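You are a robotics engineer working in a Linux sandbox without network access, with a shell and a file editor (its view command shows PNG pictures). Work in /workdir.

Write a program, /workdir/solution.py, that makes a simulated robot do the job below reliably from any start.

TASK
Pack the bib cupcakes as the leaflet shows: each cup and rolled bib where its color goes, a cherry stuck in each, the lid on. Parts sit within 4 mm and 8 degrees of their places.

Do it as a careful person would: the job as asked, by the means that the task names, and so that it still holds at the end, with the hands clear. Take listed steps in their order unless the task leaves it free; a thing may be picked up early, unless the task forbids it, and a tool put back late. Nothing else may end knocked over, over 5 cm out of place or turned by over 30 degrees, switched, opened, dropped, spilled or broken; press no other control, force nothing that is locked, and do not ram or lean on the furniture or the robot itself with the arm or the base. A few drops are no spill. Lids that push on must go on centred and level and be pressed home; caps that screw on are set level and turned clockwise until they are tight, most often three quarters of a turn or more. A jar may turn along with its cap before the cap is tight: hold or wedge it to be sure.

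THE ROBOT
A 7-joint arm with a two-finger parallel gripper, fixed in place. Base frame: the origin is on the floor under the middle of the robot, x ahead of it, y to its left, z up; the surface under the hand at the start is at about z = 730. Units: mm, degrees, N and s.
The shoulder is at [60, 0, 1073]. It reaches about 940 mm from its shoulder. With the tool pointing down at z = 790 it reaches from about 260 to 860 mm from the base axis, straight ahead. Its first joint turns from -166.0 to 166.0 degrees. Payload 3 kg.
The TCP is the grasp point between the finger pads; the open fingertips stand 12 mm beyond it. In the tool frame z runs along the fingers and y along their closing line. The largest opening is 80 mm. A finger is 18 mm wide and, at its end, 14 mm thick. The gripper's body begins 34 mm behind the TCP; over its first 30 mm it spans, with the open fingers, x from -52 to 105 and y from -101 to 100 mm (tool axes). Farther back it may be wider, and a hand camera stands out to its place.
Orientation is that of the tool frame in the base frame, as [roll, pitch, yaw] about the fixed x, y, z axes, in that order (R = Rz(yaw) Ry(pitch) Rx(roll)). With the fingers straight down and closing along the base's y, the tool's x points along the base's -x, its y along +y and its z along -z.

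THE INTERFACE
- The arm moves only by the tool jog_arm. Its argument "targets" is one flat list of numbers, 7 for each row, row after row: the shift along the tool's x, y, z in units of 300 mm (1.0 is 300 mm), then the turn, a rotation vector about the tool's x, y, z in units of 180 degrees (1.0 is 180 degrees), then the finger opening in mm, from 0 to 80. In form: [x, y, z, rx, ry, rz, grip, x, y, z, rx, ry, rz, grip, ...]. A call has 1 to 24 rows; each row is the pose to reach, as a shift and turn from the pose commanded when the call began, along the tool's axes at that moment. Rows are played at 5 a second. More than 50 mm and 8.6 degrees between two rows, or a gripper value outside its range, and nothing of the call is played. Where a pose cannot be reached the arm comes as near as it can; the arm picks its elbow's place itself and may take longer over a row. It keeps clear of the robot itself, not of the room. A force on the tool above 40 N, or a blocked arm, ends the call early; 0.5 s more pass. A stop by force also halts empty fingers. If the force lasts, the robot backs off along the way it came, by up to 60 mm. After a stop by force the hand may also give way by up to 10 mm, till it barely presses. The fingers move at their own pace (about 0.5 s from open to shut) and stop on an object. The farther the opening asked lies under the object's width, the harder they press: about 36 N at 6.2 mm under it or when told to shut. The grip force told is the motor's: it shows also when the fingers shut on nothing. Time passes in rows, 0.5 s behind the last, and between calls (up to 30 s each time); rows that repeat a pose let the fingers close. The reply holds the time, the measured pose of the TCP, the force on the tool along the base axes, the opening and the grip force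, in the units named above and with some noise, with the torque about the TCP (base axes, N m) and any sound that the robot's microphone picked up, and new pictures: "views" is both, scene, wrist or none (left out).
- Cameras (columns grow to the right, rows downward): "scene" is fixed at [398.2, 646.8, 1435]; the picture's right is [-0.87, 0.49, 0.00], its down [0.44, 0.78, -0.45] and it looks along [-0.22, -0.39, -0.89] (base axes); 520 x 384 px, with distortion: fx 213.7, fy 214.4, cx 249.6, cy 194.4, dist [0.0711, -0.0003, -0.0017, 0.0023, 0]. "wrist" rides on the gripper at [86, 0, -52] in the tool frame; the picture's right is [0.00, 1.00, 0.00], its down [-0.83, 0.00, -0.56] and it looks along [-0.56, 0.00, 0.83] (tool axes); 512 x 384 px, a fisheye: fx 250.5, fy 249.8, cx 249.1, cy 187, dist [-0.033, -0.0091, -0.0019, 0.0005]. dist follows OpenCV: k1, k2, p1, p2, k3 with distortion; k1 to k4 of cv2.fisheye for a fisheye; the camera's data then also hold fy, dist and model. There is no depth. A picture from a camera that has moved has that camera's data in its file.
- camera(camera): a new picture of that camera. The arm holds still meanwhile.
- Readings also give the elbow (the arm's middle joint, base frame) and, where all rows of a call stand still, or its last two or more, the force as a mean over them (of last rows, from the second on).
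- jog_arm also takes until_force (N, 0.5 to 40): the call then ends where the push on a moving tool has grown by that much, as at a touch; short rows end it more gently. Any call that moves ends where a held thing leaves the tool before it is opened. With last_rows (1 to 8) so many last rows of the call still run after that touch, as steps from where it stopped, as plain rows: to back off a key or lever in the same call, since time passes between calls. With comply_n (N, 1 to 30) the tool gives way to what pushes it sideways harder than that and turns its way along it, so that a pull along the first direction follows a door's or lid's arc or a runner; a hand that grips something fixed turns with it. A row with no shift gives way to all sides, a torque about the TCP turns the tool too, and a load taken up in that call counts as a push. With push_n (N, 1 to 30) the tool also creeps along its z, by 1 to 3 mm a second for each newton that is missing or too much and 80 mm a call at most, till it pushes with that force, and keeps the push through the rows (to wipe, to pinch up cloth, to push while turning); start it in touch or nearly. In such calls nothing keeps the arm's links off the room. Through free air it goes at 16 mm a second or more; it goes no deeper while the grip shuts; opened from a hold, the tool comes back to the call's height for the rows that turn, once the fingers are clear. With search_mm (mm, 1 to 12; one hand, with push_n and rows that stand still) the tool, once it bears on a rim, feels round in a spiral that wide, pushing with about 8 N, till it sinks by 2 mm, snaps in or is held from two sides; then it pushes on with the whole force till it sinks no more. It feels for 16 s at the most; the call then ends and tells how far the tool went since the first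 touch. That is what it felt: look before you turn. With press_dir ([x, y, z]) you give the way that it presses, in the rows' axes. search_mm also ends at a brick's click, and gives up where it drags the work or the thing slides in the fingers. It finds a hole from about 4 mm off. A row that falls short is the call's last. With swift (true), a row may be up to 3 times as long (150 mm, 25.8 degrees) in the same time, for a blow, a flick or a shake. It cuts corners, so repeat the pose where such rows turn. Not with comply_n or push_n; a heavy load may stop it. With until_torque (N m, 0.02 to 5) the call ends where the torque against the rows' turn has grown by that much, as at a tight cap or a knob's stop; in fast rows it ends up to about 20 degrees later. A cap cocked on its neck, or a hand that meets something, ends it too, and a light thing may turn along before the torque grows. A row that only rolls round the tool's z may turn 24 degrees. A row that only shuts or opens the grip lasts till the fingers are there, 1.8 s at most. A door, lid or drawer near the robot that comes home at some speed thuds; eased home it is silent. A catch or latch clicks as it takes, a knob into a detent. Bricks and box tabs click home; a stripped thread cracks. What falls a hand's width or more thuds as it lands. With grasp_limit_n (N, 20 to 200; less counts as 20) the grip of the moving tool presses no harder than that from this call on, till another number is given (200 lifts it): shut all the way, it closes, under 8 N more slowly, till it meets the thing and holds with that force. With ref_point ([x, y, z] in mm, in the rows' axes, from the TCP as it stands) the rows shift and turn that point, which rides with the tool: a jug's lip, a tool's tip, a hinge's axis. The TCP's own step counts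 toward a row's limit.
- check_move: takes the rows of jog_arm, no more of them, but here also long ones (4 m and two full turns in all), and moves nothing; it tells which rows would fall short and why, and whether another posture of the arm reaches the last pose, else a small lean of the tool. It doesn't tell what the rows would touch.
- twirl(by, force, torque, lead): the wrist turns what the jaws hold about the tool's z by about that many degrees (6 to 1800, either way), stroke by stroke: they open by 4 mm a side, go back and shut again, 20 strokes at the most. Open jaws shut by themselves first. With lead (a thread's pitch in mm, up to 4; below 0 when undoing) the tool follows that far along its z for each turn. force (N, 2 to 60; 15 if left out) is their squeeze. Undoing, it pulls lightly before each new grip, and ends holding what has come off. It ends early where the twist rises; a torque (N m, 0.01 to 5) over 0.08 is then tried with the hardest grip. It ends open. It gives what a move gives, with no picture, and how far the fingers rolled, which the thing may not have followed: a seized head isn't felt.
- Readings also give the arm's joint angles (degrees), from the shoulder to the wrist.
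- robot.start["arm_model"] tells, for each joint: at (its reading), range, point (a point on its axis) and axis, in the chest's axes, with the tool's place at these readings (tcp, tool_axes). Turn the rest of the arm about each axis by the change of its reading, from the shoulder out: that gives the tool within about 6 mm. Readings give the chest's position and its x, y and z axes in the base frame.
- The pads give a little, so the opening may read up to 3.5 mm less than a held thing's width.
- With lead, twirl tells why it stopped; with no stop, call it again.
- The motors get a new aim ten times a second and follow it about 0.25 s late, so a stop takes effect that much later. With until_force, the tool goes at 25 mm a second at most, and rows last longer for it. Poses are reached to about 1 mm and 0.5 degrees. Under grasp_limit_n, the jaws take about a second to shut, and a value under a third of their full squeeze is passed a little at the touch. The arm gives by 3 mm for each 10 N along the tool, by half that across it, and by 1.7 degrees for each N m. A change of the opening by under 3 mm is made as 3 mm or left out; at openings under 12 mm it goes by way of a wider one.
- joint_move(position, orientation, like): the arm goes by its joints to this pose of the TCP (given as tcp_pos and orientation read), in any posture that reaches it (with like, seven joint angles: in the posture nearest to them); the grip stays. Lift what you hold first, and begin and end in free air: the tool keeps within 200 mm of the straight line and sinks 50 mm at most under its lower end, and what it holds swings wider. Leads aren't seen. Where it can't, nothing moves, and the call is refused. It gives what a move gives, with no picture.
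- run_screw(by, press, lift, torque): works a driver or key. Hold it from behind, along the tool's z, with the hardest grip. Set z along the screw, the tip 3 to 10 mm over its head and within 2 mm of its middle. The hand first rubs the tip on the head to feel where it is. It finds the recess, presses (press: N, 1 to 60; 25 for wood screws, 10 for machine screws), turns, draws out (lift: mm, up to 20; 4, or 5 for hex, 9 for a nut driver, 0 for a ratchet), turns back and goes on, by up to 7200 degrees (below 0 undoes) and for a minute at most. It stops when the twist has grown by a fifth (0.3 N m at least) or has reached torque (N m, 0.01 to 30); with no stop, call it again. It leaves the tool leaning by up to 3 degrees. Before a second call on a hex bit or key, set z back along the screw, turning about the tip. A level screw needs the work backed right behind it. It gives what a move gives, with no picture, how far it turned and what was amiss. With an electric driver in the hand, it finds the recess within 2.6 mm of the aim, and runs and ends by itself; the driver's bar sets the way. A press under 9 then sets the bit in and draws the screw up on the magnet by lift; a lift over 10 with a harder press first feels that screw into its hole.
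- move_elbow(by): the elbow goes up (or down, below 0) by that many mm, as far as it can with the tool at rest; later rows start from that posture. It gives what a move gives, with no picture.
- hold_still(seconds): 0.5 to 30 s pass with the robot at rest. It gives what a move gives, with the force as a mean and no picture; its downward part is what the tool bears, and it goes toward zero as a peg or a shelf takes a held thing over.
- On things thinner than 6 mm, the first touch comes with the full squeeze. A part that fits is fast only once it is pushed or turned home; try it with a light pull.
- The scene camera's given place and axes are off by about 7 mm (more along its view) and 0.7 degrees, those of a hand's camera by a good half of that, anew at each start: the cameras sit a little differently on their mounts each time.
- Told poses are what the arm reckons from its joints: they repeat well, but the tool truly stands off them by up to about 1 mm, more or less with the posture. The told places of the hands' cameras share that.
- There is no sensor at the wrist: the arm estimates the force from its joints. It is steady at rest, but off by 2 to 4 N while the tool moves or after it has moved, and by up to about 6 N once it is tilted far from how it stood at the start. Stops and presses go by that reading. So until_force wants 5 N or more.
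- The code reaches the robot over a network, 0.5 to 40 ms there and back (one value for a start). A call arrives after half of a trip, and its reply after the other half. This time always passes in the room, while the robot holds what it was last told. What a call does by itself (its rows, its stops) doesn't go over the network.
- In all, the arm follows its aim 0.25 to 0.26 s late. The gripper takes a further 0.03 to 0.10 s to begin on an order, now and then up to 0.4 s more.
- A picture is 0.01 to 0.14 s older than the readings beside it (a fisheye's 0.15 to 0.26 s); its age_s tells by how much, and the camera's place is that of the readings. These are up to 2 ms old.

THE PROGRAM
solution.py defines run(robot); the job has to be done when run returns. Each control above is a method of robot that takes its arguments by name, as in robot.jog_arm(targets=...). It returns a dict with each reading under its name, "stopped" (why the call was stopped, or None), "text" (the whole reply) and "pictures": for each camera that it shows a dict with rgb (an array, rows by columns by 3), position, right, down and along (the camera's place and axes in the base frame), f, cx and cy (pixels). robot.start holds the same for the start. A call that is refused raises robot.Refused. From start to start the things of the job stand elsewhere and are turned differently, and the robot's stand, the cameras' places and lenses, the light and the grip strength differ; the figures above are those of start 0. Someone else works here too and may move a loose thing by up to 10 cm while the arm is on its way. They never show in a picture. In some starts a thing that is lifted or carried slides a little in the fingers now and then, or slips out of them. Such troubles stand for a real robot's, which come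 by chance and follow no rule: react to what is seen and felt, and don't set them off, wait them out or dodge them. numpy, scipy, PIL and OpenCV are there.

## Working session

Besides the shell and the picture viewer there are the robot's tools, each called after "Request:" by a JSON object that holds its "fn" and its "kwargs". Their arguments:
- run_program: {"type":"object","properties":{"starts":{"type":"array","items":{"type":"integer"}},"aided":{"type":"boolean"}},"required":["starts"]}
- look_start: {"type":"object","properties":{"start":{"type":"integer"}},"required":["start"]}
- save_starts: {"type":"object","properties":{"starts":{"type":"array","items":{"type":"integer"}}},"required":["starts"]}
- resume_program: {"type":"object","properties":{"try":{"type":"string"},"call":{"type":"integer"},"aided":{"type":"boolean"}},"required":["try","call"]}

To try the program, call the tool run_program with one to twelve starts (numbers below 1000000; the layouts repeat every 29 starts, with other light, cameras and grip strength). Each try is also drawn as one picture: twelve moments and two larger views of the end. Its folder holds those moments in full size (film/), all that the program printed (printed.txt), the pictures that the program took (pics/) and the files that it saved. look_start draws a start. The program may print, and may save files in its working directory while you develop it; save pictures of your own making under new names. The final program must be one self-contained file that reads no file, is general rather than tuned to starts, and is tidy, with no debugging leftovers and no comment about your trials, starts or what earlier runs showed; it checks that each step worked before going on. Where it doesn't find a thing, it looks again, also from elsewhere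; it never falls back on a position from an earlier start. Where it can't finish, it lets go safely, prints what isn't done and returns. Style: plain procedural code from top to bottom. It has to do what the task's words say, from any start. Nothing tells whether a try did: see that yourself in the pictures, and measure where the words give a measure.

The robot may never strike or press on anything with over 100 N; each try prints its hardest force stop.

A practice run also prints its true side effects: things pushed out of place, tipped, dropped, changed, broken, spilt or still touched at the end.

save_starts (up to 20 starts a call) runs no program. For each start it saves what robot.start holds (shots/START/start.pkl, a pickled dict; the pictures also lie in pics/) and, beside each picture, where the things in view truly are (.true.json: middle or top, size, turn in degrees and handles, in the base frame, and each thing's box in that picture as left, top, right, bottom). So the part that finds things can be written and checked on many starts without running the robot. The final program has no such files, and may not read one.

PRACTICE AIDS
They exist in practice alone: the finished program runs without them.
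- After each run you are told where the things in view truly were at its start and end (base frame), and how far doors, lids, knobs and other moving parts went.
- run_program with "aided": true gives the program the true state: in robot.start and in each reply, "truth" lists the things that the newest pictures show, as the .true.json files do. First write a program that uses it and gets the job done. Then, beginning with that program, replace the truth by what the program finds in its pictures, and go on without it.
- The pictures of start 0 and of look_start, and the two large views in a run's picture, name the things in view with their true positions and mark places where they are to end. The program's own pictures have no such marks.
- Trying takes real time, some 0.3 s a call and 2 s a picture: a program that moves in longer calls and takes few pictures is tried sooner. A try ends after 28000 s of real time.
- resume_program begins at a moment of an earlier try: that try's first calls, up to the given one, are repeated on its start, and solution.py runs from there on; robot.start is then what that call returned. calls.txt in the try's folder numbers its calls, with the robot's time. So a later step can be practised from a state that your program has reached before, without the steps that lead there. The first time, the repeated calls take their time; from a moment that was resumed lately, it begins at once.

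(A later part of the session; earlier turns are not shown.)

```bash
cd /workdir; cat src/c_see.py
```

```text
# ---------------------------------------------------------------- pictures

# Colours against the white table, as log(red / green) and log(blue / green): the pale and the strong end of each,
# the spread round that line, and the range of log brightness.
COLOURS = {
    "white": ((0.0, 0.0), (0.035, -0.07), 0.03, (-2.4, 1)), "slate": ((-0.035, 0.09), (-0.055, 0.125), 0.027, (-2, 0)),
    "blue": ((-0.15, 0.2), (-0.27, 0.33), 0.04, (-2, 0)), "green": ((-0.22, -0.09), (-0.35, -0.15), 0.05, (-2, 0)),
    "mint": ((-0.09, -0.03), (-0.14, -0.05), 0.03, (-2, 0)), "yellow": ((0.1, -0.46), (0.22, -0.85), 0.05, (-2, 0.2)),
    "pink": ((0.22, 0.05), (0.48, 0.03), 0.05, (-1.6, 0.2)), "red": ((0.75, 0.15), (1.3, 0.25), 0.13, (-2.5, 0)),
    "brown": ((0.13, -0.03), (0.42, -0.29), 0.055, (-4, -1.3)), "wood": ((0.13, -0.19), (0.2, -0.34), 0.04, (-1.9, 0.2)),
}


def lens_of(view):
    """Place and axes of the camera, with the measured error of its mount."""
    return view["p"] + view["R"] @ S["lens"][:3], view["R"] @ turn(S["lens"][3:])


def bend(view, angle):
    k = view["dist"]
    return angle * (1 + k[0] * angle ** 2 + k[1] * angle ** 4 + k[2] * angle ** 6 + k[3] * angle ** 8)


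def project(view, points):
    p, R = lens_of(view)
    q = (points - p) @ R
    out = size(q[..., :2]) + 1e-9
    return view["c"] + view["f"] * q[..., :2] * (bend(view, np.minimum(np.arctan2(out, q[..., 2]), 1.5)) / out)[..., None]


def ray(view, pixel):
    q = (np.asarray(pixel, float) - view["c"]) / view["f"]
    angles = np.linspace(0, 1.5, 600)
    angle = np.interp(size(q), bend(view, angles), angles)
    return lens_of(view)[1] @ np.r_[unit(q) * np.sin(angle), np.cos(angle)]


def sample(image, pixels):
    """Values of an image at these places; 0 outside of it."""
    flat = pixels.reshape(-1, 2).astype(np.float32)
    padded = np.zeros((-(-max(len(flat), 1) // 512) * 512, 2), np.float32)
    padded[:len(flat)] = flat
    values = cv2.remap(image, padded.reshape(-1, 512, 2), None, cv2.INTER_LINEAR)
    return values.reshape(-1, *image.shape[2:])[:len(flat)].reshape(pixels.shape[:-1] + image.shape[2:])


def open_part(view):
    """The part of the picture that the hand does not cover."""
    height, width = view["rgb"].shape[:2]
    mask = np.zeros((height, width), np.uint8)
    cv2.circle(mask, (width // 2, height // 2), width // 2 - 6, 1, -1)
    mask[[0, 1, -2, -1]] = 0
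    y = np.linspace(-110, 110, 23)
    body = project(view, world(view["tool"], np.c_[0 * y + 23, y, 0 * y - 33]))
    cv2.fillPoly(mask, [np.vstack([body, [[body[-1, 0], 999], [body[0, 0], 999]]]).round().astype(np.int32)], 0)
    pad = 1.0 if S["calibrated"] else 6.0
    outline = [(TIPS, 0, 14.2), (-6, 0, 15), (-20, 2, 28), (-36, 2, 40)]
    for side in -1, 1:
        for pair in zip(outline, outline[1:]):
            points = np.vstack([grid([-9 - pad, 9 + pad], side * (view["width"] / 2 + np.array([inner - pad, outer + pad])),
                                     [z + pad]) for z, inner, outer in pair])
            hull = cv2.convexHull(project(view, world(view["tool"], points)).round().astype(np.int32))
            cv2.fillConvexPoly(mask, hull, 0)
    return mask.astype(np.float32)


def view_of(picture):
    view = {"rgb": cv2.GaussianBlur(picture["rgb"].astype(np.float32), (0, 0), 0.7),
            "p": np.array(picture["position"]), "R": np.array([picture[k] for k in ("right", "down", "along")]).T,
            "f": np.array([picture["f"], picture["fy"]]), "c": np.array([picture["cx"], picture["cy"]]),
            "dist": picture["dist"], "tool": tool_at(S["pose"]), "width": S["width"]}
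    view["open"] = open_part(view)
    return view


def cover(view, points, grow=3):
    """Leave the part of the picture that these points span out of account."""
    hull = cv2.convexHull(project(view, points).round().astype(np.int32))
    cv2.fillConvexPoly(view["open"], hull, 0)
    cv2.polylines(view["open"], [hull], True, 0, 2 * grow)


def look():
    return view_of(S["robot"].camera(camera="wrist")["pictures"]["wrist"])


def tones(rgb):
    log = np.log(rgb + 6)
    return np.stack([log[..., 0] - log[..., 1], log[..., 2] - log[..., 1], np.log(rgb.mean(-1) + 6)], -1)


def balance(views):
    """Take the bright table as white."""
    pixels = np.vstack([view["rgb"][view["open"] > 0] for view in views])
    bright = pixels[pixels.mean(1) >= np.percentile(pixels.mean(1), 60)]
    unclipped = bright[bright.max(1) <= max(245, np.percentile(bright.max(1), 20))]
    S["white"] = np.r_[np.median(tones(unclipped), 0)[:2], np.median(tones(bright)[:, 2])].astype(np.float32)


def shade(view, colour):
    """How much each pixel looks like a colour, from 0 to 1. "light" is the log brightness, "busy" marks its edges."""
    if "light" not in view:
        tone, odds = tones(cv2.GaussianBlur(view["rgb"], (0, 0), 0.6)) - S["white"], {}
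        for key, (pale, strong, spread, (dark, bright)) in COLOURS.items():
            d, span = tone[..., :2] - np.float32(pale), np.float32(strong) - np.float32(pale)
            off = size(d - np.clip(d @ span / (span @ span), 0, 1)[..., None] * span) / spread
            off = np.hypot(off, (tone[..., 2] - np.clip(tone[..., 2], dark, bright)) / 0.15)
            odds[key] = np.exp(-0.5 * off ** 1.5)
        total = sum(odds.values()) + 0.01
        view.update({key: value / total for key, value in odds.items()}, light=np.log(view["rgb"].mean(-1) + 6))
        view["busy"] = np.minimum(np.hypot(*np.gradient(tone[..., 2])) / 0.04, 1)
        view["rosy"], view["warm"] = view["red"] + view["pink"], np.ascontiguousarray(tone[..., 0])
    return view[colour]


# ---------------------------------------------------------------- fitting the edges of a thing

PROFILES = {"cup": [(20.8, 0), (26.8, 38)],
            "bib": [(18.2, 0.8), (24.1, 41.5), (19.1, 50), (12, 54.2), (5, 55.9)],
            "cherry": [(8.5 * np.cos(a), 8.5 * np.sin(a)) for a in np.radians(np.arange(-85, 90, 10))]}


def line(a, b, outward, colour, count):
    """Edge points from a to b: places, directions along and across the edge, and the colour on the inner side."""
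    a, b = np.array(a, float), np.array(b, float)
    points = a + (b - a) * ((np.arange(count) + 0.5) / count)[:, None]
    return points, np.tile(unit(b - a), (count, 1)), np.tile(np.array(outward, float), (count, 1)), colour


def ring(middle, radius, sign, colour, count):
    across = np.array([way(a) for a in np.arange(count) * 360 / count])
    return middle + radius * across, np.cross(UP, across), sign * across, colour


def four_times(parts):
    return [(*(a @ rz(angle).T for a in part[:3]), part[3]) for angle in range(0, 360, 90) for part in parts]


def silhouette(kind, eye, colour, count):
    points = np.vstack([ring(UP * z, r, 1, colour, 48)[0] for r, z in PROFILES[kind]])
    middle = points.mean(0)
    q = (points - eye) @ align(UP, middle - eye)
    hull = points[cv2.convexHull((100 * q[:, :2] / q[:, 2:]).astype(np.float32), returnPoints=False)[:, 0]]
    hull = np.vstack([hull, hull[:1]])
    run = np.r_[0, np.cumsum(size(np.diff(unit(hull - eye), axis=0)))]
    points = np.stack([np.interp(np.arange(count) * run[-1] / count, run, hull[:, i]) for i in range(3)], -1)
    rays = unit(points - eye)
    along = unit(np.roll(rays, 1, 0) - np.roll(rays, -1, 0))
    across = np.cross(along, rays)
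    return points, along, across * np.sign((across * (points - middle)).sum()), colour


def edges(thing, eye):
    """The edges of a thing in its own frame, as seen from a place in that frame."""
    kind = thing["kind"]
    if kind == "tool":
        return [line((9, s * 48.9, -4), (9, s * 48.9, 8), (0, -s, 0), "light", 12) for s in (-1, 1)] + \
               [line((9, s * 41, 9.1), (9, s * 48, 9.1), (0, 0, -1), "light", 12) for s in (-1, 1)]
    if kind == "insert":
        return four_times([line((-74, -77.2, PLATE), (74, -77.2, PLATE), (0, -1, 0), "yellow", 30),
                           ring(np.array([40.5, 40.5, PLATE]), 26.1, -1, "yellow", 40)])
    if kind == "box":
        return four_times([line((-76, -77.9, BOX_TOP), (76, -77.9, BOX_TOP), (0, 1, 0), "light", 24),
                           line((-79, -81, BOX_TOP), (79, -81, BOX_TOP), (0, -1, 0), "light", 24),
                           line((-82, -84.5, 0), (82, -84.5, 0), (0, -1, -1), "pink", 24)])
    if kind == "tray":
        sides = four_times([line((-9, -11, 0), (9, -11, 0), (0, -1, 0), "wood", 6)])
        return [(points + (x, y, 19), *rest) for x, y in HOLDERS for points, *rest in sides]
    if kind == "lid":
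        return four_times([line((s * 5.9, -40, 78), (s * 5.9, -82, 78), (s, 0, 0), "red", 16) for s in (-1, 1)]
                          + [line((s * 5.9, -84, 6), (s * 5.9, -84, 66), (s, 0, 0), "warm", 8) for s in (-1, 1)])
    parts = [silhouette(kind, eye, thing["colour"], 36 if kind == "cherry" else 90)]
    if kind == "bib" and between(eye - UP * 55.5, UP) < 66:
        parts.append(ring(UP * 55.5, 4.5, -1, "light", 16))
    if kind == "cherry":
        side = unit(np.cross(UP, eye))
        parts += [line(s * side * 1.55 - UP * (BALL + 2), s * side * 1.55 - UP * (STICK - 1), s * side, "wood", 12)
                  for s in (-1, 1)]
        out = unit(np.cross(side, eye + UP * STICK))
        tip = 1.6 * out * np.sign(-out[2]) - UP * (STICK - 1.6)
        parts.append(line(tip - 0.4 * side, tip + 0.4 * side, -UP, "wood", 8))
    return parts


def hidden(thing, points, eye, inset):
    """Which points a thing hides from the eye."""
    start, step = local(thing, points), (eye - points) @ thing["R"] + 1e-9
    covered = np.zeros(len(points), bool)
    for middle, half in SOLIDS[thing["kind"]]:
        o, half = start - middle, np.array(half) - inset
        if len(half) == 2:
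            a, b, c = (step[:, :2] ** 2).sum(1), (o * step)[:, :2].sum(1), (o[:, :2] ** 2).sum(1) - half[0] ** 2
            root = np.sqrt(np.maximum(b * b - a * c, 0))
            one = np.c_[(-b - root) / a, (-half[1] - o[:, 2]) / step[:, 2]]
            two = np.c_[(-b + root) / a, (half[1] - o[:, 2]) / step[:, 2]]
        else:
            one, two = (-half - o) / step, (half - o) / step
        covered |= np.maximum(np.minimum(one, two).max(1), 0) < np.minimum(np.maximum(one, two).min(1), 1)
    return covered


def in_sight(view, points, thing=None):
    eye = lens_of(view)[0]
    seen = sample(view["open"], project(view, points)) > 0.99
    for other in S["things"]:
        if other is not thing and other["kind"] not in ("lid", "leaflet") and seen.any():
            seen &= ~hidden(other, points + 1.5 * unit(eye - points), eye, 0.0)
    return seen


def find_edges(view, thing, reach):
    """Search across each visible edge point. Gives points, image normals, pixel offsets (nan for none), pixels per mm."""
    eye = lens_of(view)[0]
    parts = edges(thing, local(thing, eye))
    points = world(thing, np.vstack([part[0] for part in parts]))
    along, across = (np.vstack([part[i] for part in parts]) @ thing["R"].T for i in (1, 2))
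    colours = np.concatenate([[part[3]] * len(part[0]) for part in parts])
    own = thing is view["tool"]
    seen = in_sight(view, points, thing) | own
    if thing["kind"] in ("box", "insert"):
        seen &= ~hidden(thing, points, eye, 0.3)
    if thing["kind"] in ("insert", "tray"):
        seen &= (across * unit(eye - points)).sum(1) < 0.1
    if thing["kind"] == "cherry":
        seen &= (colours == "red") | (size(np.cross(thing["p"] - points, unit(eye - points))) > BALL + 0.5)
    points, along, across, colours = points[seen], along[seen], across[seen], colours[seen]
    pixels = project(view, points)
    normal = unit(project(view, points + 0.1 * along) - pixels)[:, ::-1] * [1, -1]
    normal *= np.sign((normal * (project(view, points + 0.1 * across) - pixels)).sum(1))[:, None]
    scale = view["f"][0] / size(points - eye)
    if not len(points):
        return points, normal, scale, scale
    limit = np.maximum(reach * scale, 1.6)
    s = np.arange(-int(2 * limit.max()) - 6, int(2 * limit.max()) + 7) / 2
    where = pixels[:, None] + normal[:, None] * s[:, None]
    free = (sample(view["open"], where) > 0.99) | own
    rgb = sample(view["rgb"], where)
    change = size(np.roll(rgb, 1, 1) - np.roll(rgb, -1, 1))
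    match = np.zeros(change.shape)
    for colour in set(colours):
        value = sample(shade(view, colour), where[colours == colour])
        if colour in ("light", "warm"):
            match[colours == colour] = np.clip(12 * (np.roll(value, 2, 1) - np.roll(value, -2, 1)), 0, 1)
        else:
            match[colours == colour] = np.roll(value, 4, 1) - np.roll(value, -4, 1)
    if thing["kind"] in ROUND and reach < 4.5:
        match = np.maximum(match, 0.4 * (change > 5) * (local(thing, points)[:, 2:] < 36))
    before, after = np.roll(change, 1, 1), np.roll(change, -1, 1)
    good = (change >= before) & (change >= after) & (change > 3) & (match > 0.3) & (abs(s) <= limit[:, None]) \
        & np.roll(free, 3, 1) & np.roll(free, -3, 1)
    score = good * match * np.sqrt(change) * (1.3 - abs(s) / limit[:, None])
    best = np.arange(len(points)), score.argmax(1)
    offset = s[best[1]] + 0.25 * (before - after)[best] / np.minimum((before + after - 2 * change)[best], -1e-6)
    return points, normal, np.where(score[best] > 0, offset, np.nan), scale


def fit(thing, views, spread, reach=8.0, frame=None, lens=False, pads=False):
    """Move a thing until its edges match the pictures. Returns the share of the visible edge points that match.

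    spread is how far it may be off along and about the axes of the frame, by default level ones through its place.
    With lens, the camera's mount is fitted too; with pads, the open fingers help with that.
    """
    prior = 1 / np.r_[spread, [8, 8, 8, 1, 1, 1] if lens else []] ** 2
    total, share = np.zeros(len(prior)), 0.0
    for near in np.geomspace(reach, 1.2, 7).tolist() + [1.2] * 2:
        rows, misses, weights, matched = [], [], [], []
        pivot, R = (frame["p"], frame["R"]) if frame else (thing["p"], np.eye(3))
        for view, shape in [(v, thing) for v in views] + [(v, v["tool"]) for v in views if pads]:
            points, normal, offset, scale = find_edges(view, shape, near)
            matched += list(abs(offset) < np.maximum(1.0 * scale, 0.8))
            points, normal, offset, scale = (a[np.isfinite(offset)] for a in (points, normal, offset, scale))
            pixels, columns = project(view, points), []
            for step in list(R.T) + [np.cross(axis, points - pivot) * np.pi / 180 for axis in R.T]:
                columns.append(project(view, points + 0.01 * step * (shape is thing)) - pixels)
            for step in np.eye(6) if lens else []:
                S["lens"] += 0.01 * step
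                columns.append(project(view, points) - pixels)
                S["lens"] -= 0.01 * step
            rows.append((np.array(columns) * normal).sum(-1).T * 100)
            misses.append(offset)
            weights.append((1 if shape is thing else 3) / (1 + (offset / np.maximum(0.35 * near * scale, 0.5)) ** 2))
        rows, misses, weights = np.vstack(rows), np.concatenate(misses), np.concatenate(weights)
        if len(misses) < 8:
            return 0.0
        change = np.linalg.solve(rows.T * weights @ rows + np.diag(prior), rows.T * weights @ misses - prior * total)
        total += change
        thing["p"] = pivot + R @ change[:3] + turn(R @ change[3:6]) @ (thing["p"] - pivot)
        thing["R"] = turn(R @ change[3:6]) @ thing["R"]
        if lens:
            S["lens"] += change[6:]
        share = np.sum(matched) / max(len(matched), 20)
    return share


# ---------------------------------------------------------------- searching for things

def probes(thing):
    """Where a thing shows which colour: colour, weight and points, each from the thing's place."""
    kind = thing["kind"]
    if kind == "leaflet":
        def face(x, up):
            return grid(x, up, [0]) @ thing["R"].T
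        return [("rosy", 0.5, face(range(107, 190, 10), [73])), ("rosy", 0.4, face([147], [35, 55, 91, 111])),
                ("rosy", -0.6, face([125, 170], [55, 91])), ("rosy", 0.2, face([-50, 49], [91])),
                ("yellow", 0.5, face([-75, -52, -30], [212])), ("busy", 0.2, face([-160, -140], [55, 73]))]
    if kind == "tray":
        inner, outer = (np.vstack([grid([-x, x], range(-160, 161, 40), [10]), grid(range(-100, 101, 40), [-y, y], [10])])
                        for x, y in ((124, 179), (138, 193)))
        return [("slate", 1, inner), ("slate", -0.7, outer), ("slate", 0.5, grid([-60, 0, 60], [-120, -40, 40, 100], [10])),
                ("wood", 0.6, np.vstack([grid([x - 5, x + 5], [y - 5, y + 5], [15]) for x, y in HOLDERS]))]
    if kind in ("box", "insert", "lid"):
        side = np.linspace(-70, 70, 8)
        parts = {"box": [("pink", 1.2, grid(side, [84], [11])), ("pink", -1.2, grid(side, [104], [11])),
                         ("pink", -1.2, grid([0, 40], [40], [11])), ("busy", 0.6, grid(side, [79.5], [BOX_TOP]))],
                 "insert": [("yellow", 1, np.vstack([grid(side, [72], [PLATE]), grid([0], [25, 50], [PLATE])])),
                            ("yellow", -1, grid([30, 50], [30, 50], [PLATE])),
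                            ("yellow", -0.5, grid(side, [88], [PLATE]))],
                 "lid": [("red", 1, grid([0], range(10, 81, 10), [78])), ("red", 0.3, grid([0], [85], [30, 60])),
                         ("red", -1, grid([-18, 18], [45, 70], [78]))]}[kind]
        return [(colour, weight, np.vstack([points @ rz(a).T for a in range(0, 360, 90)]))
                for colour, weight, points in parts]
    pitch = 4 if kind == "cherry" else 9
    shape = make(kind, [0, 0, 0], thing["R"])
    height = 0 if kind == "cherry" else shell(shape)[:, 2].mean().round()
    flat = grid(pitch * np.arange(-9, 10), pitch * np.arange(-9, 10), [height])
    solid = np.vstack([flat + UP * z for z in ((-12, 0, 12) if pitch == 9 else (0,))])
    gap = distance(shape, flat)
    parts = [(thing["colour"], 1, solid[distance(shape, solid) < -2.5]),
             (thing["colour"], -1, flat[(gap > 0.8 * pitch) & (gap < 1.8 * pitch)])]
    if thing["colour"] == "white":
        parts.append(("busy", 0.5, world(shape, ring(UP * 38, 26.5, 1, None, 16)[0]).round() // 6 * 6 + 3))
    return parts


def search(model, views, extent, yaws=(0,), count=1, apart=30):
    """The best places for a thing within an extent of its place, at its height, with their scores."""
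    pitch = 2.0 if model["kind"] == "cherry" else 3.0
    parts = probes(model)
    own = yaw(model) if model["kind"] in ("box", "insert", "lid", "tray") else 0
    margin = int(max(size(part[2][:, :2]).max() for part in parts) / pitch) + 2
    inner = int(extent / pitch)
    ticks = pitch * np.arange(-inner - margin, inner + margin + 1)
    plane = np.stack([*np.meshgrid(ticks, ticks, indexing="ij"), np.zeros((len(ticks),) * 2)], -1) + model["p"]
    scores = np.zeros((len(yaws), 2 * inner + 1, 2 * inner + 1), np.float32)
    for z in {z for part in parts for z in part[2][:, 2]}:
        pixels = [project(view, plane + UP * z) for view in views]
        weights = [sample(view["open"], q) * (300 / size(plane - view["p"])) ** 3 for view, q in zip(views, pixels)]
        for colour, weight, points in parts:
            if z in points[:, 2]:
                seen = sum(w * sample(shade(view, colour), q) for view, q, w in zip(views, pixels, weights))
                seen = cv2.GaussianBlur((seen / (sum(weights) + 1e-3)).astype(np.float32), (0, 0), 0.8)
                seen *= weight / len(points)
                for score, angle in zip(scores, yaws):
                    for i, j in (points[points[:, 2] == z] @ rz(own + angle).T / pitch).round().astype(int)[:, :2] + margin:
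                        score += seen[i:i + len(score), j:j + len(score)]
    plane, best, found = plane[margin:-margin, margin:-margin], scores.max(0), []
    for _ in range(count):
        i, j = np.unravel_index(best.argmax(), best.shape)
        found.append(dict(model, p=plane[i, j], R=rz(yaws[scores[:, i, j].argmax()]) @ model["R"], score=best[i, j]))
        best[size(plane - plane[i, j]) < apart] = -9
    return found
```

```bash
cd /workdir; cat src/d_find.py
```

```text
# ---------------------------------------------------------------- reading the pictures

LYING = [rz(angle) @ turn([0, 12, 0])[:, 0] for angle in range(0, 360, 4)]      # ways of a stick that rests on its tip


def heart_marks(box, view):
    """For each wall that the picture shows well, by its quarter turns from the front: how clear a heart is on it."""
    marks, eye = {}, lens_of(view)[0]
    for quarter in range(4):
        wall = dict(box, R=box["R"] @ rz(90 * quarter))
        strip = world(wall, grid(range(-70, 71, 2), [-84.5], [8, 11, 14]))
        middle = world(wall, [0, -84.5, 11])
        if size(np.diff(project(view, np.array([middle - UP * 11, middle + UP * 11])), axis=0))[0] > 9 \
                and local(wall, eye)[1] < -110 and in_sight(view, strip, box).mean() > 0.95:
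            warm = sample(shade(view, "warm"), project(view, strip)).reshape(-1, 3).mean(1)
            marks[quarter] = np.convolve(warm[30:41], np.ones(4) / 4, "valid").max() - np.median(warm)
    return marks


def legs_mark(insert, views):
    """Above 0 if the insert's folded legs, and so its tab, run along its x axis; below 0 if across."""
    total = weights = 1e-9
    for view, quarter in itertools.product(views, range(4)):
        side = dict(insert, R=insert["R"] @ rz(90 * quarter))
        points = world(side, grid(range(-50, 51, 5), [-77.2], [8]))
        seen = in_sight(view, points, insert) & (local(side, lens_of(view)[0])[1] < -77)
        high = size(project(view, points + UP * 10) - project(view, points))
        weight = seen * np.maximum(high - 1.2, 0)
        total += (-1) ** quarter * weight @ (2 * sample(shade(view, "yellow"), project(view, points)) - 1)
        weights += weight.sum()
    return total / weights


def showing(thing, views):
    """The share of a cup, bib or cherry that shows its colour where it is thought to be; None if it is out of sight."""
    spread = grid([-1, 0, 1], [-1, 0, 1], [0])
    points = world(thing, {"cup": spread * 12 + UP * 36, "bib": spread * 10 + UP * 48, "cherry": spread * 3}[thing["kind"]])
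    values = np.concatenate([sample(shade(view, thing["colour"]), project(view, points))[in_sight(view, points, thing)]
                             for view in views])
    return values.mean() if len(values) > 4 else None


def aim_stick(cherry, views, directions):
    """Turn a cherry so that its stick points in that one of the directions where the pictures show it."""
    def mark(direction):
        points, total = cherry["p"] + np.arange(12, 32)[:, None] * direction, 0
        for view in views:
            side = 4.5 * unit(np.cross(direction, lens_of(view)[0] - cherry["p"]))
            on, left, right = (sample(shade(view, "wood"), project(view, points + s * side)) for s in (0, 1, -1))
            total += ((on - np.maximum(left, right)) * sample(view["open"], project(view, points))).mean()
        return total / len(views)
    best = max(directions, key=mark)
    cherry["R"] = align(-UP, best)
    return mark(best)


def floor_at(p):
    """Height of the surface that a loose thing at this place rests on."""
    return TRAY_FLOOR if (abs(local(S["tray"], p)[:2]) < [130, 185]).all() else TABLE


def refit(thing, views, reach=8.0):
    """Fit a thing that rests where it is thought to, within what its support allows."""
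    spread = {"box": [9, 9, 0.01, 0.01, 0.01, 5], "tray": [5, 5, 0.01, 0.01, 0.01, 3], "insert": [9, 9, 1, 1, 1, 5],
              "lid": [9, 9, 0.2, 0.2, 0.2, 5], "cherry": [5, 5, 0.01, 3, 3, 3]}.get(thing["kind"], [9, 9, 0.01, 0.01, 0.01, 0.01])
    return fit(thing, views, spread, reach)


def find_upright(kind, colour, count, views, middle, extent):
    """The standing cups or bibs of a colour that the pictures show outside the box."""
    found = []
    for thing in search(make(kind, np.r_[middle[:2], TRAY_FLOOR], colour=colour), views, extent, count=count + 3, apart=40):
        if thing["score"] > 0.4 and min(abs(local(S[key], thing["p"])[:2]).max() for key in ("box", "lid")) > 100:
            thing["p"][2] = floor_at(thing["p"])
            tries = [dict(thing, p=thing["p"] + shift) for shift in ([0, 0, 0], *(9 * way(a) for a in (0, 120, 240)))]
            for each in tries:
                each["share"] = refit(each, views, 12)
            thing = max(tries, key=lambda each: each["share"])
            if thing["share"] > 0.35 and all(size(thing["p"] - other["p"]) > 40 for other in found):
                found.append(thing)
    return sorted(found, key=lambda thing: -thing["score"] - thing["share"])[:count]


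def find_cherries(count, views, middle, extent):
    """The cherries that stand in their blocks or lie about, from pictures that were taken from different places."""
    found, views = [], [dict(view, open=view["open"].copy()) for view in views]
    for x, y in HOLDERS:
        cherry = search(make("cherry", world(S["tray"], [x, y, 39.5]), colour="red"), views, 5)[0]
        if min([1] + [s for s in (showing(cherry, [view]) for view in views) if s is not None]) > 0.5 and cherry["score"] > 0.5:
            found.append(cherry)
    for cherry in found:
        for view in views:
            cover(view, world(cherry, corners("cherry")[:24] * 0.8), 1)
    lying = search(make("cherry", np.r_[middle[:2], TRAY_FLOOR + BALL - 2], colour="red"), views, extent, count=12, apart=14)
    for cherry in lying:
        if cherry["score"] > 0.4 and all(distance(S[key], cherry["p"]) > 12 for key in ("box", "lid", "leaflet")):
            cherry["p"][2] = floor_at(cherry["p"]) + BALL
            refit(cherry, views, 5)
            aim_stick(cherry, views, LYING)
            found.append(cherry)
    return found[:count]


# ---------------------------------------------------------------- looking round

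def overlook(p, height, ahead=0.27, turns=(0, 35, -35, 70)):
    """Poses from which the camera sees a place well, the best first."""
    poses = [aimed(p, bearing(p) + angle, tilt) for angle in turns for tilt in (0, -10, 10, -20, 20, 30)]
    return [shifted(pose, axes(pose) @ [ahead * height, 0, -height]) for pose in poses]


def visit(poses):
    """A picture from the first of these poses that the arm gets to, as a list: empty if it gets to none."""
    if not travel(poses):
        return []
    square_up()
    view = look()
    if S["load"] is not None and S["load"]["kind"] != "lid":
        cover(view, shell(outside(view["tool"], S["load"])))
    return [view]


def keep(thing):
    """Enter the only thing of its kind."""
    S["things"] = [other for other in S["things"] if other["kind"] != thing["kind"]] + [thing]
    S[thing["kind"]] = thing


def forget(thing):
    S["things"] = [other for other in S["things"] if other is not thing]


def glance(angle):
    return visit([aimed(way(angle) * 450 + UP * 1060, angle)])


def find_large(kind, views):
    """The best match for the tray, insert, lid or leaflet round the box."""
    box = S["box"]["p"]
    if kind == "leaflet":
        model = make(kind, box + way(bearing(box)) * 220, turn([58, 0, 0]))
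        return search(model, views, 220, bearing(box) - 90 + np.arange(-45, 46, 3))[0]
    if kind == "tray":
        return search(make(kind, box), views, 500, range(0, 360, 4))[0]
    return search(make(kind, box + UP * 5), views, 560, range(0, 90, 4))[0]


def survey():
    """Look over the table from high up until the box and what stands round it are found."""
    start = bearing(S["pose"])
    angles, views, boxes, wanted = [], [], [], [start]
    while wanted and len(angles) < 10:
        angles.append(wanted[0])
        views += glance(wanted[0])
        balance(views)
        boxes += search(make("box", way(wanted[0]) * 650 + UP * TABLE), views[-1:], 520, range(0, 90, 5))
        box = max(boxes, key=lambda thing: thing["score"])
        wanted = [bearing(box["p"]) + angle for angle in (0, -27, 27) if box["score"] > 0.7]
        wanted += [start + angle for angle in (45, -45, 90, -90) if box["score"] < 0.85]
        wanted = [angle for angle in wanted if min(abs(angle - np.array(angles))) > 10]
    keep(search(make("box", box["p"]), views, 60, range(0, 90, 2))[0])
    for kind, least in ("tray", 1.0), ("insert", 0.5), ("lid", 0.45), ("leaflet", 0.85):
        thing = find_large(kind, views)
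        for angle in -50, 50, -75, 75:
            if thing["score"] < least:
                views += glance(bearing(box["p"]) + angle)
                thing = find_large(kind, views)
        if thing["score"] < least and kind != "leaflet":
            raise Trouble("the %s was not found" % kind)
        keep(thing)
    return views


def calibrate(far):
    """Measure how the hand's camera sits on its mount, from pictures of the insert from all round."""
    insert, near = S["insert"], []
    for angle, tilt in (-90, -25), (0, 0), (90, 0):
        heading = bearing(insert["p"]) + angle
        near += visit([aimed(insert["p"] + UP * up + way(heading) * tilt / 2.5, heading + more, tilt)
                       for more in (0, -20, 20) for up in (115, 140, 165)])
    fit(insert, far + near, [20, 20, 10, 3, 3, 10], 12, lens=True)
    share = fit(insert, far + near, [20, 20, 10, 3, 3, 10], 4, lens=True, pads=True)
    if share < 0.85 or len(near) < 2:
        S["lens"] = np.zeros(6)
        raise Trouble("the pictures of the insert do not agree")
    S["calibrated"] = True
    if legs_mark(insert, far + near) < 0:
        insert["R"] = insert["R"] @ rz(90)
    for kind, turns in ("box", range(-6, 7)), ("tray", range(-6, 7)), ("lid", range(-6, 7)), ("leaflet", range(-6, 7, 2)):
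        keep(search(S[kind], far, 25, turns)[0])
    refit(S["lid"], far + near, 6)


def move_box(box):
    """Enter the box's new place; what is packed goes with it."""
    for thing in S["things"]:
        if thing.get("packed"):
            thing.update(outside(box, inside(S["box"], thing)))
    S["box"].update(box)


def track_box(views, reach=6.0):
    """Measure the box again where it was. Returns whether it is there."""
    box = dict(S["box"])
    found = bool(views) and refit(box, views, reach) > 0.4
    if found:
        move_box(box)
    return found


def find_box():
    """Look for the box round its last place, from more and more sides."""
    old, views = dict(S["box"]), []
    for aside in 0, 170, -170:
        views += visit(overlook(old["p"] + way(bearing(old["p"]) + 90) * aside, 280))
        move_box(search(old, views, 160, range(-44, 45, 2))[0] if views else old)
        if S["box"].get("score", 0) > 0.7 and track_box(views):
            return
    move_box(old)
    raise Trouble("the box was not found")


def find_front():
    """Look at the walls of the box until the heart shows, and turn the box's frame to that wall."""
    box, plain = S["box"], []
    for quarter in sorted(range(4), key=lambda q: abs(wrap(yaw(box) + 90 * q + 60 - bearing(box["p"])))):
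        heading = yaw(box) + 90 * quarter + 90
        views = visit([aimed(box["p"] + UP * 120 - way(heading) * back, heading, tilt)
                       for back, tilt in ((70, 0), (70, -12), (55, -12), (55, -25), (30, -25))])
        if views and not track_box(views, 10):
            find_box()
            raise Trouble("the box has moved")
        mark = heart_marks(box, views[0]).get(quarter) if views else None
        if mark is not None and mark > 0.12:
            box["R"] = box["R"] @ rz(90 * quarter)
            return
        if mark is not None and mark < 0.05:
            plain.append(quarter)
    if len(plain) != 3:
        raise Trouble("the heart on the box was not found")
    box["R"] = box["R"] @ rz(90 * (6 - sum(plain)))


def missing(kind, colour):
    """How many things of a kind and colour are not packed yet."""
    total = {"cup": 2, "bib": 1, "cherry": 4}[kind]
    return total - sum(bool(t.get("packed")) and (t["kind"], t["colour"]) == (kind, colour) for t in S["things"])


def read_tray(kind, colour):
    """Look over the tray afresh and enter what is on it. Returns the loose things of one kind and colour."""
    views = []
    for angle, ahead, height in (0, 0.27, 225), (70, 0.1, 215), (-45, 0.27, 260), (140, 0.2, 300):
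        views += visit(overlook(S["tray"]["p"] + UP * 5, height, ahead, [angle, angle * 0.7 + 15]))
        if len(views) < (2 if kind == "cherry" else 1):
            continue
        tray = search(S["tray"], views, 130, range(-30, 31, 2))[0]
        if tray["score"] > 1 and refit(tray, views) > 0.3:
            keep(tray)
        S["things"] = [thing for thing in S["things"] if thing["kind"] not in ROUND or thing.get("packed")]
        middle, complete = S["tray"]["p"], True
        for sort in [("bib", bib) for _, _, bib in PLAN] + [("cup", "brown"), ("cup", "white")]:
            found = find_upright(*sort, missing(*sort), views, middle, 290) if missing(*sort) else []
            complete &= len(found) == missing(*sort)
            S["things"] += found
        if kind == "cherry":
            S["things"] += find_cherries(missing(kind, colour), views, middle, 290)
        else:
            S["things"] += [make("cherry", world(S["tray"], [x, y, 39.5]), colour="red") for x, y in HOLDERS]
        found = [t for t in S["things"] if (t["kind"], t["colour"]) == (kind, colour) and not t.get("packed")]
        if found and (complete or len(views) > 1):
            return found
    raise Trouble("no %s %s was found" % (colour, kind))
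```

```bash
cd /workdir; cat src/e_job.py; cat dev/hook.py
```

```text
# ---------------------------------------------------------------- taking and setting down

# For each kind: openings to take it with, grip force, widths that show it is held, opening that lets it go,
# how far over its seat it is looked at, and how far it may be left to sink by itself.
HANDLING = {
    "insert": {"openings": [34], "force": 30, "widths": (0.8, 4.5), "release": 20, "hover": 42, "drop": 0},
    "cup": {"openings": [20, 15], "force": 24, "widths": (1.2, 7), "release": 13, "hover": 42, "drop": 2},
    "bib": {"openings": [68, 58], "force": 30, "widths": (40, 50), "release": 55, "hover": 44, "drop": 7},
    "cherry": {"openings": [34, 26], "force": 20, "widths": (13, 19), "release": 28, "hover": 38, "drop": 7},
    "lid": {"openings": [40], "force": 200, "widths": (14, 20), "release": 34, "hover": 66, "drop": 0},
}
BACK = 62.0             # how far before a grip the hand stops to look
LIFT = 85.0


def grips(thing, tilts):
    """Poses in which the hand can take a thing, each with a cost."""
    kind = thing["kind"]
    if kind in ("insert", "lid"):
        heights, step = ((PLATE + 19, PLATE + 27), 180) if kind == "insert" else ((99.8,), 90)
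        return [(abs(tilt) / 10 + (height - heights[0]) / 3,
                 pose_of(world(thing, UP * height), thing["R"] @ axes([0, 0, 0, heading, tilt, 0])))
                for tilt in tilts for heading in range(0, 360, step) for height in heights]
    if kind == "cup":
        return [(abs(tilt) / 10, pose_of(world(thing, UP * 37.5 + side * 26 * way(heading + 90)),
                                         thing["R"] @ rz(heading) @ turn([-9.5 * side, 0, 0]) @ turn([0, -tilt, 0]) @ FLIP))
                for tilt in tilts for heading in range(0, 360, 15) for side in (-1, 1)]
    if lean(thing) < 45:
        height = {"bib": 45, "cherry": 2}[kind]
        return [(abs(tilt) / 10, aimed(world(thing, UP * height), heading, tilt)) for tilt in tilts for heading in range(0, 360, 15)]
    options = []
    for tilt in tilts:
        tips = 12.3 * np.cos(np.radians(tilt)) + 9 * abs(np.sin(np.radians(tilt)))
        for angle in (0, -12, 12, -24, 24) if tilt else (0, -20, 20, -40, 40, 180, 160, 200, 140, 220):
            pose = aimed(thing["p"] + UP * (tips + 1.6 - BALL), bearing(thing["R"][:, 2]) + angle, tilt)
            options.append((abs(tilt - tilts[0]) / 8 + abs(wrap(angle, 180)) / 12, pose))
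    return options


def in_hand(thing, pose):
    """A thing in the frame of the tool; a round one is turned about its axis to face as the tool does."""
    load = inside(tool_at(pose), thing)
    if load["kind"] in ROUND:
        load["R"] = align(-UP, load["R"][:, 2]) @ FLIP
    return load


def seat_pose(load, goal):
    R = goal["R"] @ load["R"].T
    return pose_of(goal["p"] - R @ load["p"], R)


def tightness(room):
    return 0.3 * max(0, 10 - room)


def plan_drop(load, goals, start, joints, ease):
    """The number of the best of the goals that the arm can bring its load to; None if there is none."""
    how, options = HANDLING[load["kind"]], []
    for number, goal in enumerate(goals):
        seat = seat_pose(load, goal)
        room = clearance([shifted(seat, UP * how["drop"])], how["release"])
        if room > 1:
            options.append((tightness(room) * 3 + abs(seat[3] - start[3]) / 200, number, seat))
    for _, number, seat in sorted(options, key=lambda option: option[0]):
        hover = shifted(seat, UP * how["hover"])
        if within_reach([hover, seat], ease) and route(start, joints, hover, how["widths"][1], load, ease, [seat]):
            return number
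    return None


def before(grip):
    return shifted(grip, -BACK * axes(grip)[:, 2])


def plan_grip(thing, tilts, goals, eases=EASE):
    """The best grip and opening from which the thing can be brought to one of the goals; None if there is none."""
    options = []
    for cost, grip in grips(thing, tilts):
        for number, opening in enumerate(HANDLING[thing["kind"]]["openings"]):
            room = clearance(steps(before(grip), [grip], 21), opening, skip=thing)
            if room > 1.5:
                options.append((cost + number + tightness(room) + abs(grip[3] - S["pose"][3]) / 100, grip, opening))
            if room > 7:
                break
    for ease in eases:
        for _, grip, opening in sorted(options, key=lambda option: option[0]):
            lifted = shifted(grip, UP * LIFT)
            if within_reach([before(grip), grip, lifted], ease):
                found = route(S["pose"], S["joints"], before(grip), opening, None, ease, [grip, lifted])
                forget(thing)
                works = found and (not goals or plan_drop(in_hand(thing, grip), goals, lifted, found[1], ease) is not None)
                S["things"].append(thing)
                if works:
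                    return grip, opening
    return None


def check_near(thing, view):
    """Measure a thing again from close by, and make sure that its neighbours are where they were."""
    if thing["kind"] == "cherry":
        thing["p"] = search(dict(thing, R=np.eye(3)), [view], 12)[0]["p"]
    share = refit(thing, [view], 8)
    if share < 0.4 or (thing["kind"] in ROUND and (showing(thing, [view]) or 0) < 0.5):
        raise Trouble("the %s is not where it was" % name(thing))
    for other in S["things"]:
        if other["kind"] in ("cup", "bib") and not other.get("packed") and size(other["p"] - thing["p"]) < 170:
            seen = showing(other, [view])
            if seen is not None and seen < 0.25:
                raise Trouble("the %s has moved" % name(other))


def take(thing, tilts, goals):
    """Go to a thing, look at it once more, grip it and lift it."""
    how, looked = HANDLING[thing["kind"]], None
    for _ in range(5):
        found = plan_grip(thing, tilts, goals)
        if found is None:
            raise Trouble("no way to take the %s" % name(thing))
        grip, S["opening"] = found
        if looked is not None and size(before(grip)[:3] - looked[:3]) < 7 and abs(grip - looked)[3:].max() < 7:
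            break
        if not travel([before(grip)], [grip]):
            raise Trouble("no way to the %s" % name(thing))
        looked = S["pose"]
        check_near(thing, look())
    else:
        raise Trouble("the %s does not stay in its place" % name(thing))
    move([before(grip)])
    if play([shifted(grip, -12 * axes(grip)[:, 2])], 20, until_force=7) or play([grip], 2, until_force=6):
        if size(S["pose"][:3] - grip[:3]) > 2.5:
            play([before(grip)])
            raise Trouble("the hand met something on its way to the %s" % name(thing))
    set_grip(0, grasp_limit_n=how["force"])
    if not how["widths"][0] < S["width"] < how["widths"][1]:
        set_grip(found[1])
        play([before(grip)])
        raise Trouble("the grip on the %s failed" % name(thing))
    forget(thing)
    S["load"] = in_hand(thing, S["pose"])
    centred = [0, 1] if thing["kind"] == "cup" else [1]
    S["load"]["p"][centred] = in_hand(thing, grip)["p"][centred]
    play([shifted(S["pose"], UP * 16)], 4)
    move([shifted(grip, UP * LIFT)])


def holding():
    low, high = HANDLING[S["load"]["kind"]]["widths"]
    return low < S["width"] < high


def measure_load():
    """Look how the load sits in the hand. Returns the picture, for what it shows beside the load."""
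    view, load = look(), S["load"]
    spread = {"cherry": [2, 0.5, 2, 4, 2, 4], "insert": [3, 0.5, 3, 1, 4, 1], "lid": [2, 0.5, 2, 1, 3, 1],
              "cup": [1, 0.5, 2, 1, 3, 0.5], "bib": [2, 0.3, 2, 0.5, 3, 0.01]}
    best, least = outside(view["tool"], load), 0.35
    for angle, x, z in [(0, 0, 0)] + list(itertools.product((0, -12, 12), (0, -4, 4), (0, 5))):
        held = outside(view["tool"], outside(make("slide", [x, 0, z], turn([0, angle, 0])), load))
        share = fit(held, [view], spread[load["kind"]], 4, view["tool"])
        if share > least:
            best, least = held, share + 0.08
        if least > 0.85:
            break
    S["load"] = in_hand(best, S["pose"])
    if load["kind"] != "lid":
        cover(view, shell(best))
    return view


def bring(goals_now):
    """Carry the load over its goal, look again at both and lower it until it sits."""
    kind, number = S["load"]["kind"], None
    how = HANDLING[kind]
    for attempt in range(6):
        if not holding():
            raise Trouble("the %s has slipped out of the hand" % name(S["load"]))
        for ease in EASE:
            number = plan_drop(S["load"], goals_now(), S["pose"], S["joints"], ease) if number is None else number
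        if number is None:
            raise Trouble("no way to set the %s down" % name(S["load"]))
        seat = seat_pose(S["load"], goals_now()[number])
        if not travel([shifted(seat, UP * how["hover"])], [seat]):
            raise Trouble("no way to carry the %s" % name(S["load"]))
        view = measure_load()
        if not track_box([view], 5) and kind != "insert":
            find_box()
            number = None
            continue
        if kind == "cup":
            fit(S["insert"], [view], [2, 2, 0.01, 0.01, 0.01, 1], 3)
        goal, old = goals_now()[number], seat
        seat = seat_pose(S["load"], goal)
        if size(seat[:3] - old[:3]) > 5:
            continue
        move([shifted(seat, UP * how["hover"])])
        for _ in range(how["drop"]):
            if min(clearance([seat], opening) for opening in (S["width"], how["release"])) < 1.2:
                seat = shifted(seat, UP)
        play([shifted(seat, -UP * (3 if kind in ("insert", "lid") else 0.5))], max(2, how["hover"] / 21), until_force=6)
        if S["pose"][2] < seat[2] + 2.5 and holding():
            return goal
        move([shifted(seat, UP * how["hover"])])
    raise Trouble("the %s does not go into its place" % name(S["load"]))


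def let_go(goal, packed):
    """Open the fingers and draw the hand up. Returns the thing that was set down."""
    load, S["load"] = S["load"], None
    set_grip(HANDLING[load["kind"]]["release"])
    play([shifted(S["pose"], UP * 16)], 4)
    move([shifted(S["pose"], UP * 35)])
    S["things"].append(dict(load, p=goal["p"], R=goal["R"], packed=packed))
    return S["things"][-1]


def inspect():
    """A picture of the box from above, which is measured again in it."""
    S["opening"] = 80.0
    box = S["box"]
    nearest = np.clip(S["pose"][3] - bearing(box["p"]), -30, 110)
    views = visit(overlook(box["p"] + UP * 60, 95, 0, [nearest, 45, 0]))
    if not track_box(views):
        find_box()
        views = visit(overlook(box["p"] + UP * 60, 95, 0))
    return views


def confirm(thing, goal):
    """Make sure that a thing that was set down sits in its place."""
    goal = inside(S["box"], goal)
    views = inspect()
    share = refit(thing, views, 4)
    off = size(local(S["box"], thing["p"]) - goal["p"])
    if share < 0.3 or off > 3.8:
        raise Trouble("the %s is not in its place" % name(thing))


# ---------------------------------------------------------------- the steps of the leaflet

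def turned(frame, p, step):
    """The places of a thing at a point of a frame, turned in steps about the upright."""
    return [make("goal", world(frame, p), rz(yaw(frame) + angle)) for angle in range(0, 360, step)]


def pack_insert():
    def goals():
        return turned(S["box"], UP * BOX_FLOOR, 180)
    inspect()
    take(S["insert"], [0, -10, -20, 10], goals())
    goal = bring(goals)
    S["insert"] = let_go(goal, True)
    confirm(S["insert"], goal)


def hole(place):
    """The middle of the insert's hole at a place in the box, on the floor of the box."""
    holes = world(S["insert"], grid([-40.5, 40.5], [-40.5, 40.5], [0]))
    return np.r_[local(S["box"], holes[size(holes - world(S["box"], [*place, 0])).argmin()])[:2], BOX_FLOOR]


def pack_round(kind, colour, place):
    def goals():
        return turned(S["box"], hole(place) + UP * (3 if kind == "bib" else 0), 15)
    thing = min(read_tray(kind, colour), key=lambda thing: abs(size(thing["p"][:2]) - 620))
    take(thing, [0, -8, -16, 8, 16], goals())
    goal = bring(goals)
    confirm(let_go(goal, True), goal)


def measure_stick(cherry):
    """Find which way the stick of a lying cherry points, from both of its sides."""
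    planes = []
    for angles in (90, 60, 120), (-90, -60, -120), (0,), (180,):
        headings = [bearing(cherry["R"][:, 2]) + angle - bearing(cherry["p"]) for angle in angles]
        for view in visit(overlook(cherry["p"], 70, 0, headings)) if len(planes) < 2 else []:
            cherry["p"] = search(dict(cherry, R=np.eye(3)), [view], 12)[0]["p"]
            refit(cherry, [view], 3)
            if aim_stick(cherry, [view], LYING) < 0.2 or refit(cherry, [view], 2) < 0.5:
                raise Trouble("the cherry is not where it was")
            planes.append(unit(np.cross(lens_of(view)[0] - cherry["p"], cherry["R"][:, 2])))
    if len(planes) == 2 and size(np.cross(*planes)) > 0.3:
        axis = unit(np.cross(*planes))
        cherry["R"] = align(UP, axis * np.sign(axis @ cherry["R"][:, 2]))
    if lean(cherry) < 85:
        cherry["R"] = rz(bearing(cherry["R"][:, 2])) @ turn([0, 78, 0])


def lay_out(cherry):
    """Lay a cherry on a free part of the tray, with its stick towards the robot."""
    take(cherry, [0, -12, -24], None)
    load, pose = S["load"], S["pose"]
    spots = [p for p in world(S["tray"], grid(range(-60, 61, 20), range(-120, 61, 20), [5 + BALL]))
             if min(distance(thing, p) for thing in S["things"]) > 50]
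    spots.sort(key=lambda p: abs(size(p[:2]) - 620) + abs(local(S["tray"], p)[0]))
    for spot, angle in itertools.product(spots[:4], (20, 45, -5, 70)):
        R = rz(bearing(spot) + angle - bearing(outside(tool_at(pose), load)["R"][:, 2])) @ axes(pose)
        seat = pose_of(spot - R @ load["p"], R)
        if travel([shifted(seat, UP * 40)], [seat]):
            play([seat], 2, until_force=6)
            let_go(outside(tool_at(seat), load), False)
            return
    raise Trouble("no place to lay the cherry down")


def pack_cherry(place):
    bib = min((t for t in S["things"] if t["kind"] == "bib" and t.get("packed")),
              key=lambda t: size(t["p"] - world(S["box"], [*place, 0])))

    def goals():
        return turned(S["box"], local(S["box"], bib["p"]) + UP * 66.7, 15)
    cherry = min(read_tray("cherry", "red"), key=lambda thing: lean(thing) > 45)
    tilts = [0, -15, 15, -30]
    if lean(cherry) > 45:
        tilts = [-39, -45, -33, -51]
        measure_stick(cherry)
        if plan_grip(cherry, tilts, goals(), EASE[:2]) is None:
            lay_out(cherry)
            cherry = S["things"][-1]
            measure_stick(cherry)
    take(cherry, tilts, goals())
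    goal = bring(goals)
    confirm(let_go(goal, True), goal)


def pack_lid():
    def goals():
        return turned(S["box"], UP * BOX_SHOULDER, 90)
    take(S["lid"], [0, 8, 14, 20, 25, 30, -10], goals())
    goal = bring(goals)
    play([shifted(S["pose"], -UP * 4)], 1, until_force=6)
    S["lid"] = let_go(goal, True)
    confirm(S["lid"], goal)


def prepare():
    calibrate(survey())


def run(robot):
    begin(robot)
    todo = [(prepare,), (find_front,), (pack_insert,)] + [(pack_round, "cup", cup, place) for place, cup, _ in PLAN] \
        + [(pack_round, "bib", bib, place) for place, _, bib in PLAN] + [(pack_cherry, place) for place, _, _ in PLAN] + [(pack_lid,)]
    for step, *details in todo:
        for attempt in range(3):
            try:
                step(*details)
                break
            except Trouble as trouble:
                print("Trouble:", trouble)
                if S["load"] is not None:
                    if holding():
                        return
                    S["load"] = None
                    look()
                    S["robot"].camera(camera="scene")
                    break
                if "not in its place" in str(trouble):
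                    break
        else:
            return
    print("The end.")


# ---------------- dev: recording and tracing
import pickle, time, copy, traceback
np.set_printoptions(suppress=True, precision=1, linewidth=170)
KIND={'cupcake box':'box','card insert':'insert','clear lid':'lid','baking cup':'cup','rolled bib':'bib','felt cherry pick':'cherry','bib tray':'tray'}
class Rec:
    def __init__(s, robot):
        s.r = robot; s.start = robot.start; s.Refused = robot.Refused; s.log = []; s.n = 0; s.pic = 0; s.stack = []; s.shares = []
        s.truth = robot.start.get('truth', []); s.add('start', {}, robot.start); s.out = open('trace.txt', 'w')
    def add(s, call, kw, rep):
        e = {k: v for k, v in rep.items() if k not in ('pictures', 'text')}
        e['n'] = s.n; e['call'] = call; e['tag'] = '/'.join(s.stack); e['kw'] = {k: v for k, v in kw.items() if k != 'targets'}
        e['row'] = kw.get('targets', [])[-7:]
        e['text'] = [l for l in rep['text'].split('\n') if l.split(':')[0] not in rep]
        e['pictures'] = {c: {k: v for k, v in p.items() if k != 'rgb'} for c, p in (rep.get('pictures') or {}).items()}
        if e['pictures'] and 'truth' in rep: s.truth = rep['truth']
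        if e['pictures'] and s.n: s.pic += 1
        if s.n: e['S'] = copy.deepcopy({k: v for k, v in S.items() if k not in ('robot', 'arm')})
        s.log.append(e)
        if rep.get('stopped'): say('STOP', rep['stopped'][:70], np.array(rep['tcp_pos']), 'F', np.array(rep['wrist_force']), 'w', rep['gripper_width'])
        if call == 'joint_move': say('elbow', np.array(rep['joint angles']).round(), 't', rep['time_s'], 'moved', np.array(rep['tcp_pos']) - S['pose'][:3])
        for k in rep:
            if 'sound' in k: say('SOUND', rep[k])
    def __getattr__(s, call):
        def f(**kw):
            rep = getattr(s.r, call)(**kw); s.n += 1; s.add(call, kw, rep); return rep
        return f
def say(*a):
    R = S['robot']; print('c%d p%d %s:' % (R.n, R.pic, '/'.join(R.stack[-2:])), *a, file=R.out, flush=True)
def versus(t):
    mid = world(t, UP * {'box':18,'insert':24,'lid':48,'cup':19,'bib':28,'tray':9,'cherry':-12.7}.get(t['kind'], 0))
    T = [x for x in S['robot'].truth if KIND.get(x['name']) == t['kind']]
    if not T: return 'at %s lean %.0f' % (t['p'], lean(t))
    x = min(T, key=lambda x: size(mid - x['centre'])); out = 'err %s' % (mid - x['centre'])
    if t['kind'] in ('box', 'insert', 'lid', 'tray'): out += ' yaw %.1f' % wrap(yaw(t) - x['yaw'], 90)
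    if t['kind'] == 'cherry' and x['tilt'] > 45: out += ' dir %.0f' % wrap(bearing(-t['R'][:, 2]) - x['yaw'] - 90)
    return out + ' lean %.1f/%d' % (lean(t), x['tilt'])
def trace(fname):
    f = globals()[fname]
    def g(*a, **k):
        R = S['robot']; R.stack.append(fname); t0 = time.process_time()
        try: r = f(*a, **k)
        except Trouble as e:
            if not getattr(e, 'said', 0): say('TROUBLE', e); e.said = 1
            raise
        finally: R.stack.pop()
        if fname == 'take': say('took', name(S['load']), 'pose', S['pose'].round(), 'w', S['width'], 'j', S['joints'].round())
        if fname == 'bring': say('seated', 'pose', S['pose'], 'dz %.1f' % (S['pose'][2] - seat_pose(S['load'], r)[2]), 'F', S['force'], 'j', S['joints'].round())
        if fname == 'measure_load': say('load', S['load']['p'], S['load']['R'][:, 2].round(2).tolist(), 'w', S['width'], versus(outside(tool_at(S['pose']), S['load'])), R.shares[0], max(R.shares), len(R.shares)); R.shares = []
        if fname == 'measure_stick': say('stick', versus(a[0]))
        if fname == 'calibrate': say('lens', S['lens'].round(2).tolist(), [(t['kind'], round(float(t.get('score', 0)), 2)) for t in S['things']])
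        if fname == 'plan_grip' and (r is None or time.process_time() - t0 > 3): say('plan', r, '%.1fs' % (time.process_time() - t0))
        if fname == 'read_tray': say('tray', [(name(t), round(float(t.get('share', t.get('score', 0))), 2)) for t in S['things'] if t['kind'] in ROUND and 'score' in t and not t.get('packed')])
        return r
    globals()[fname] = g
for _n in '''survey calibrate find_front find_box inspect read_tray take check_near plan_grip bring measure_load let_go confirm measure_stick lay_out
  pack_insert pack_round pack_cherry pack_lid'''.split():
    if _n in globals(): trace(_n)
_fit = fit
def fit(t, *a, **k):
    q = _fit(t, *a, **k)
    if 'read_tray' not in S['robot'].stack and 'measure_load' not in S['robot'].stack: say('fit', name(t), '%.2f' % q, versus(t))
    if 'measure_load' in S['robot'].stack: S['robot'].shares.append(round(float(q), 2))
    return q
_run = run
def run(robot):
    R = Rec(robot); S['robot'] = R
    try: _run(R)
    except Exception: say(traceback.format_exc()); raise
    finally: pickle.dump(R.log, open('log.pkl', 'wb'))
```

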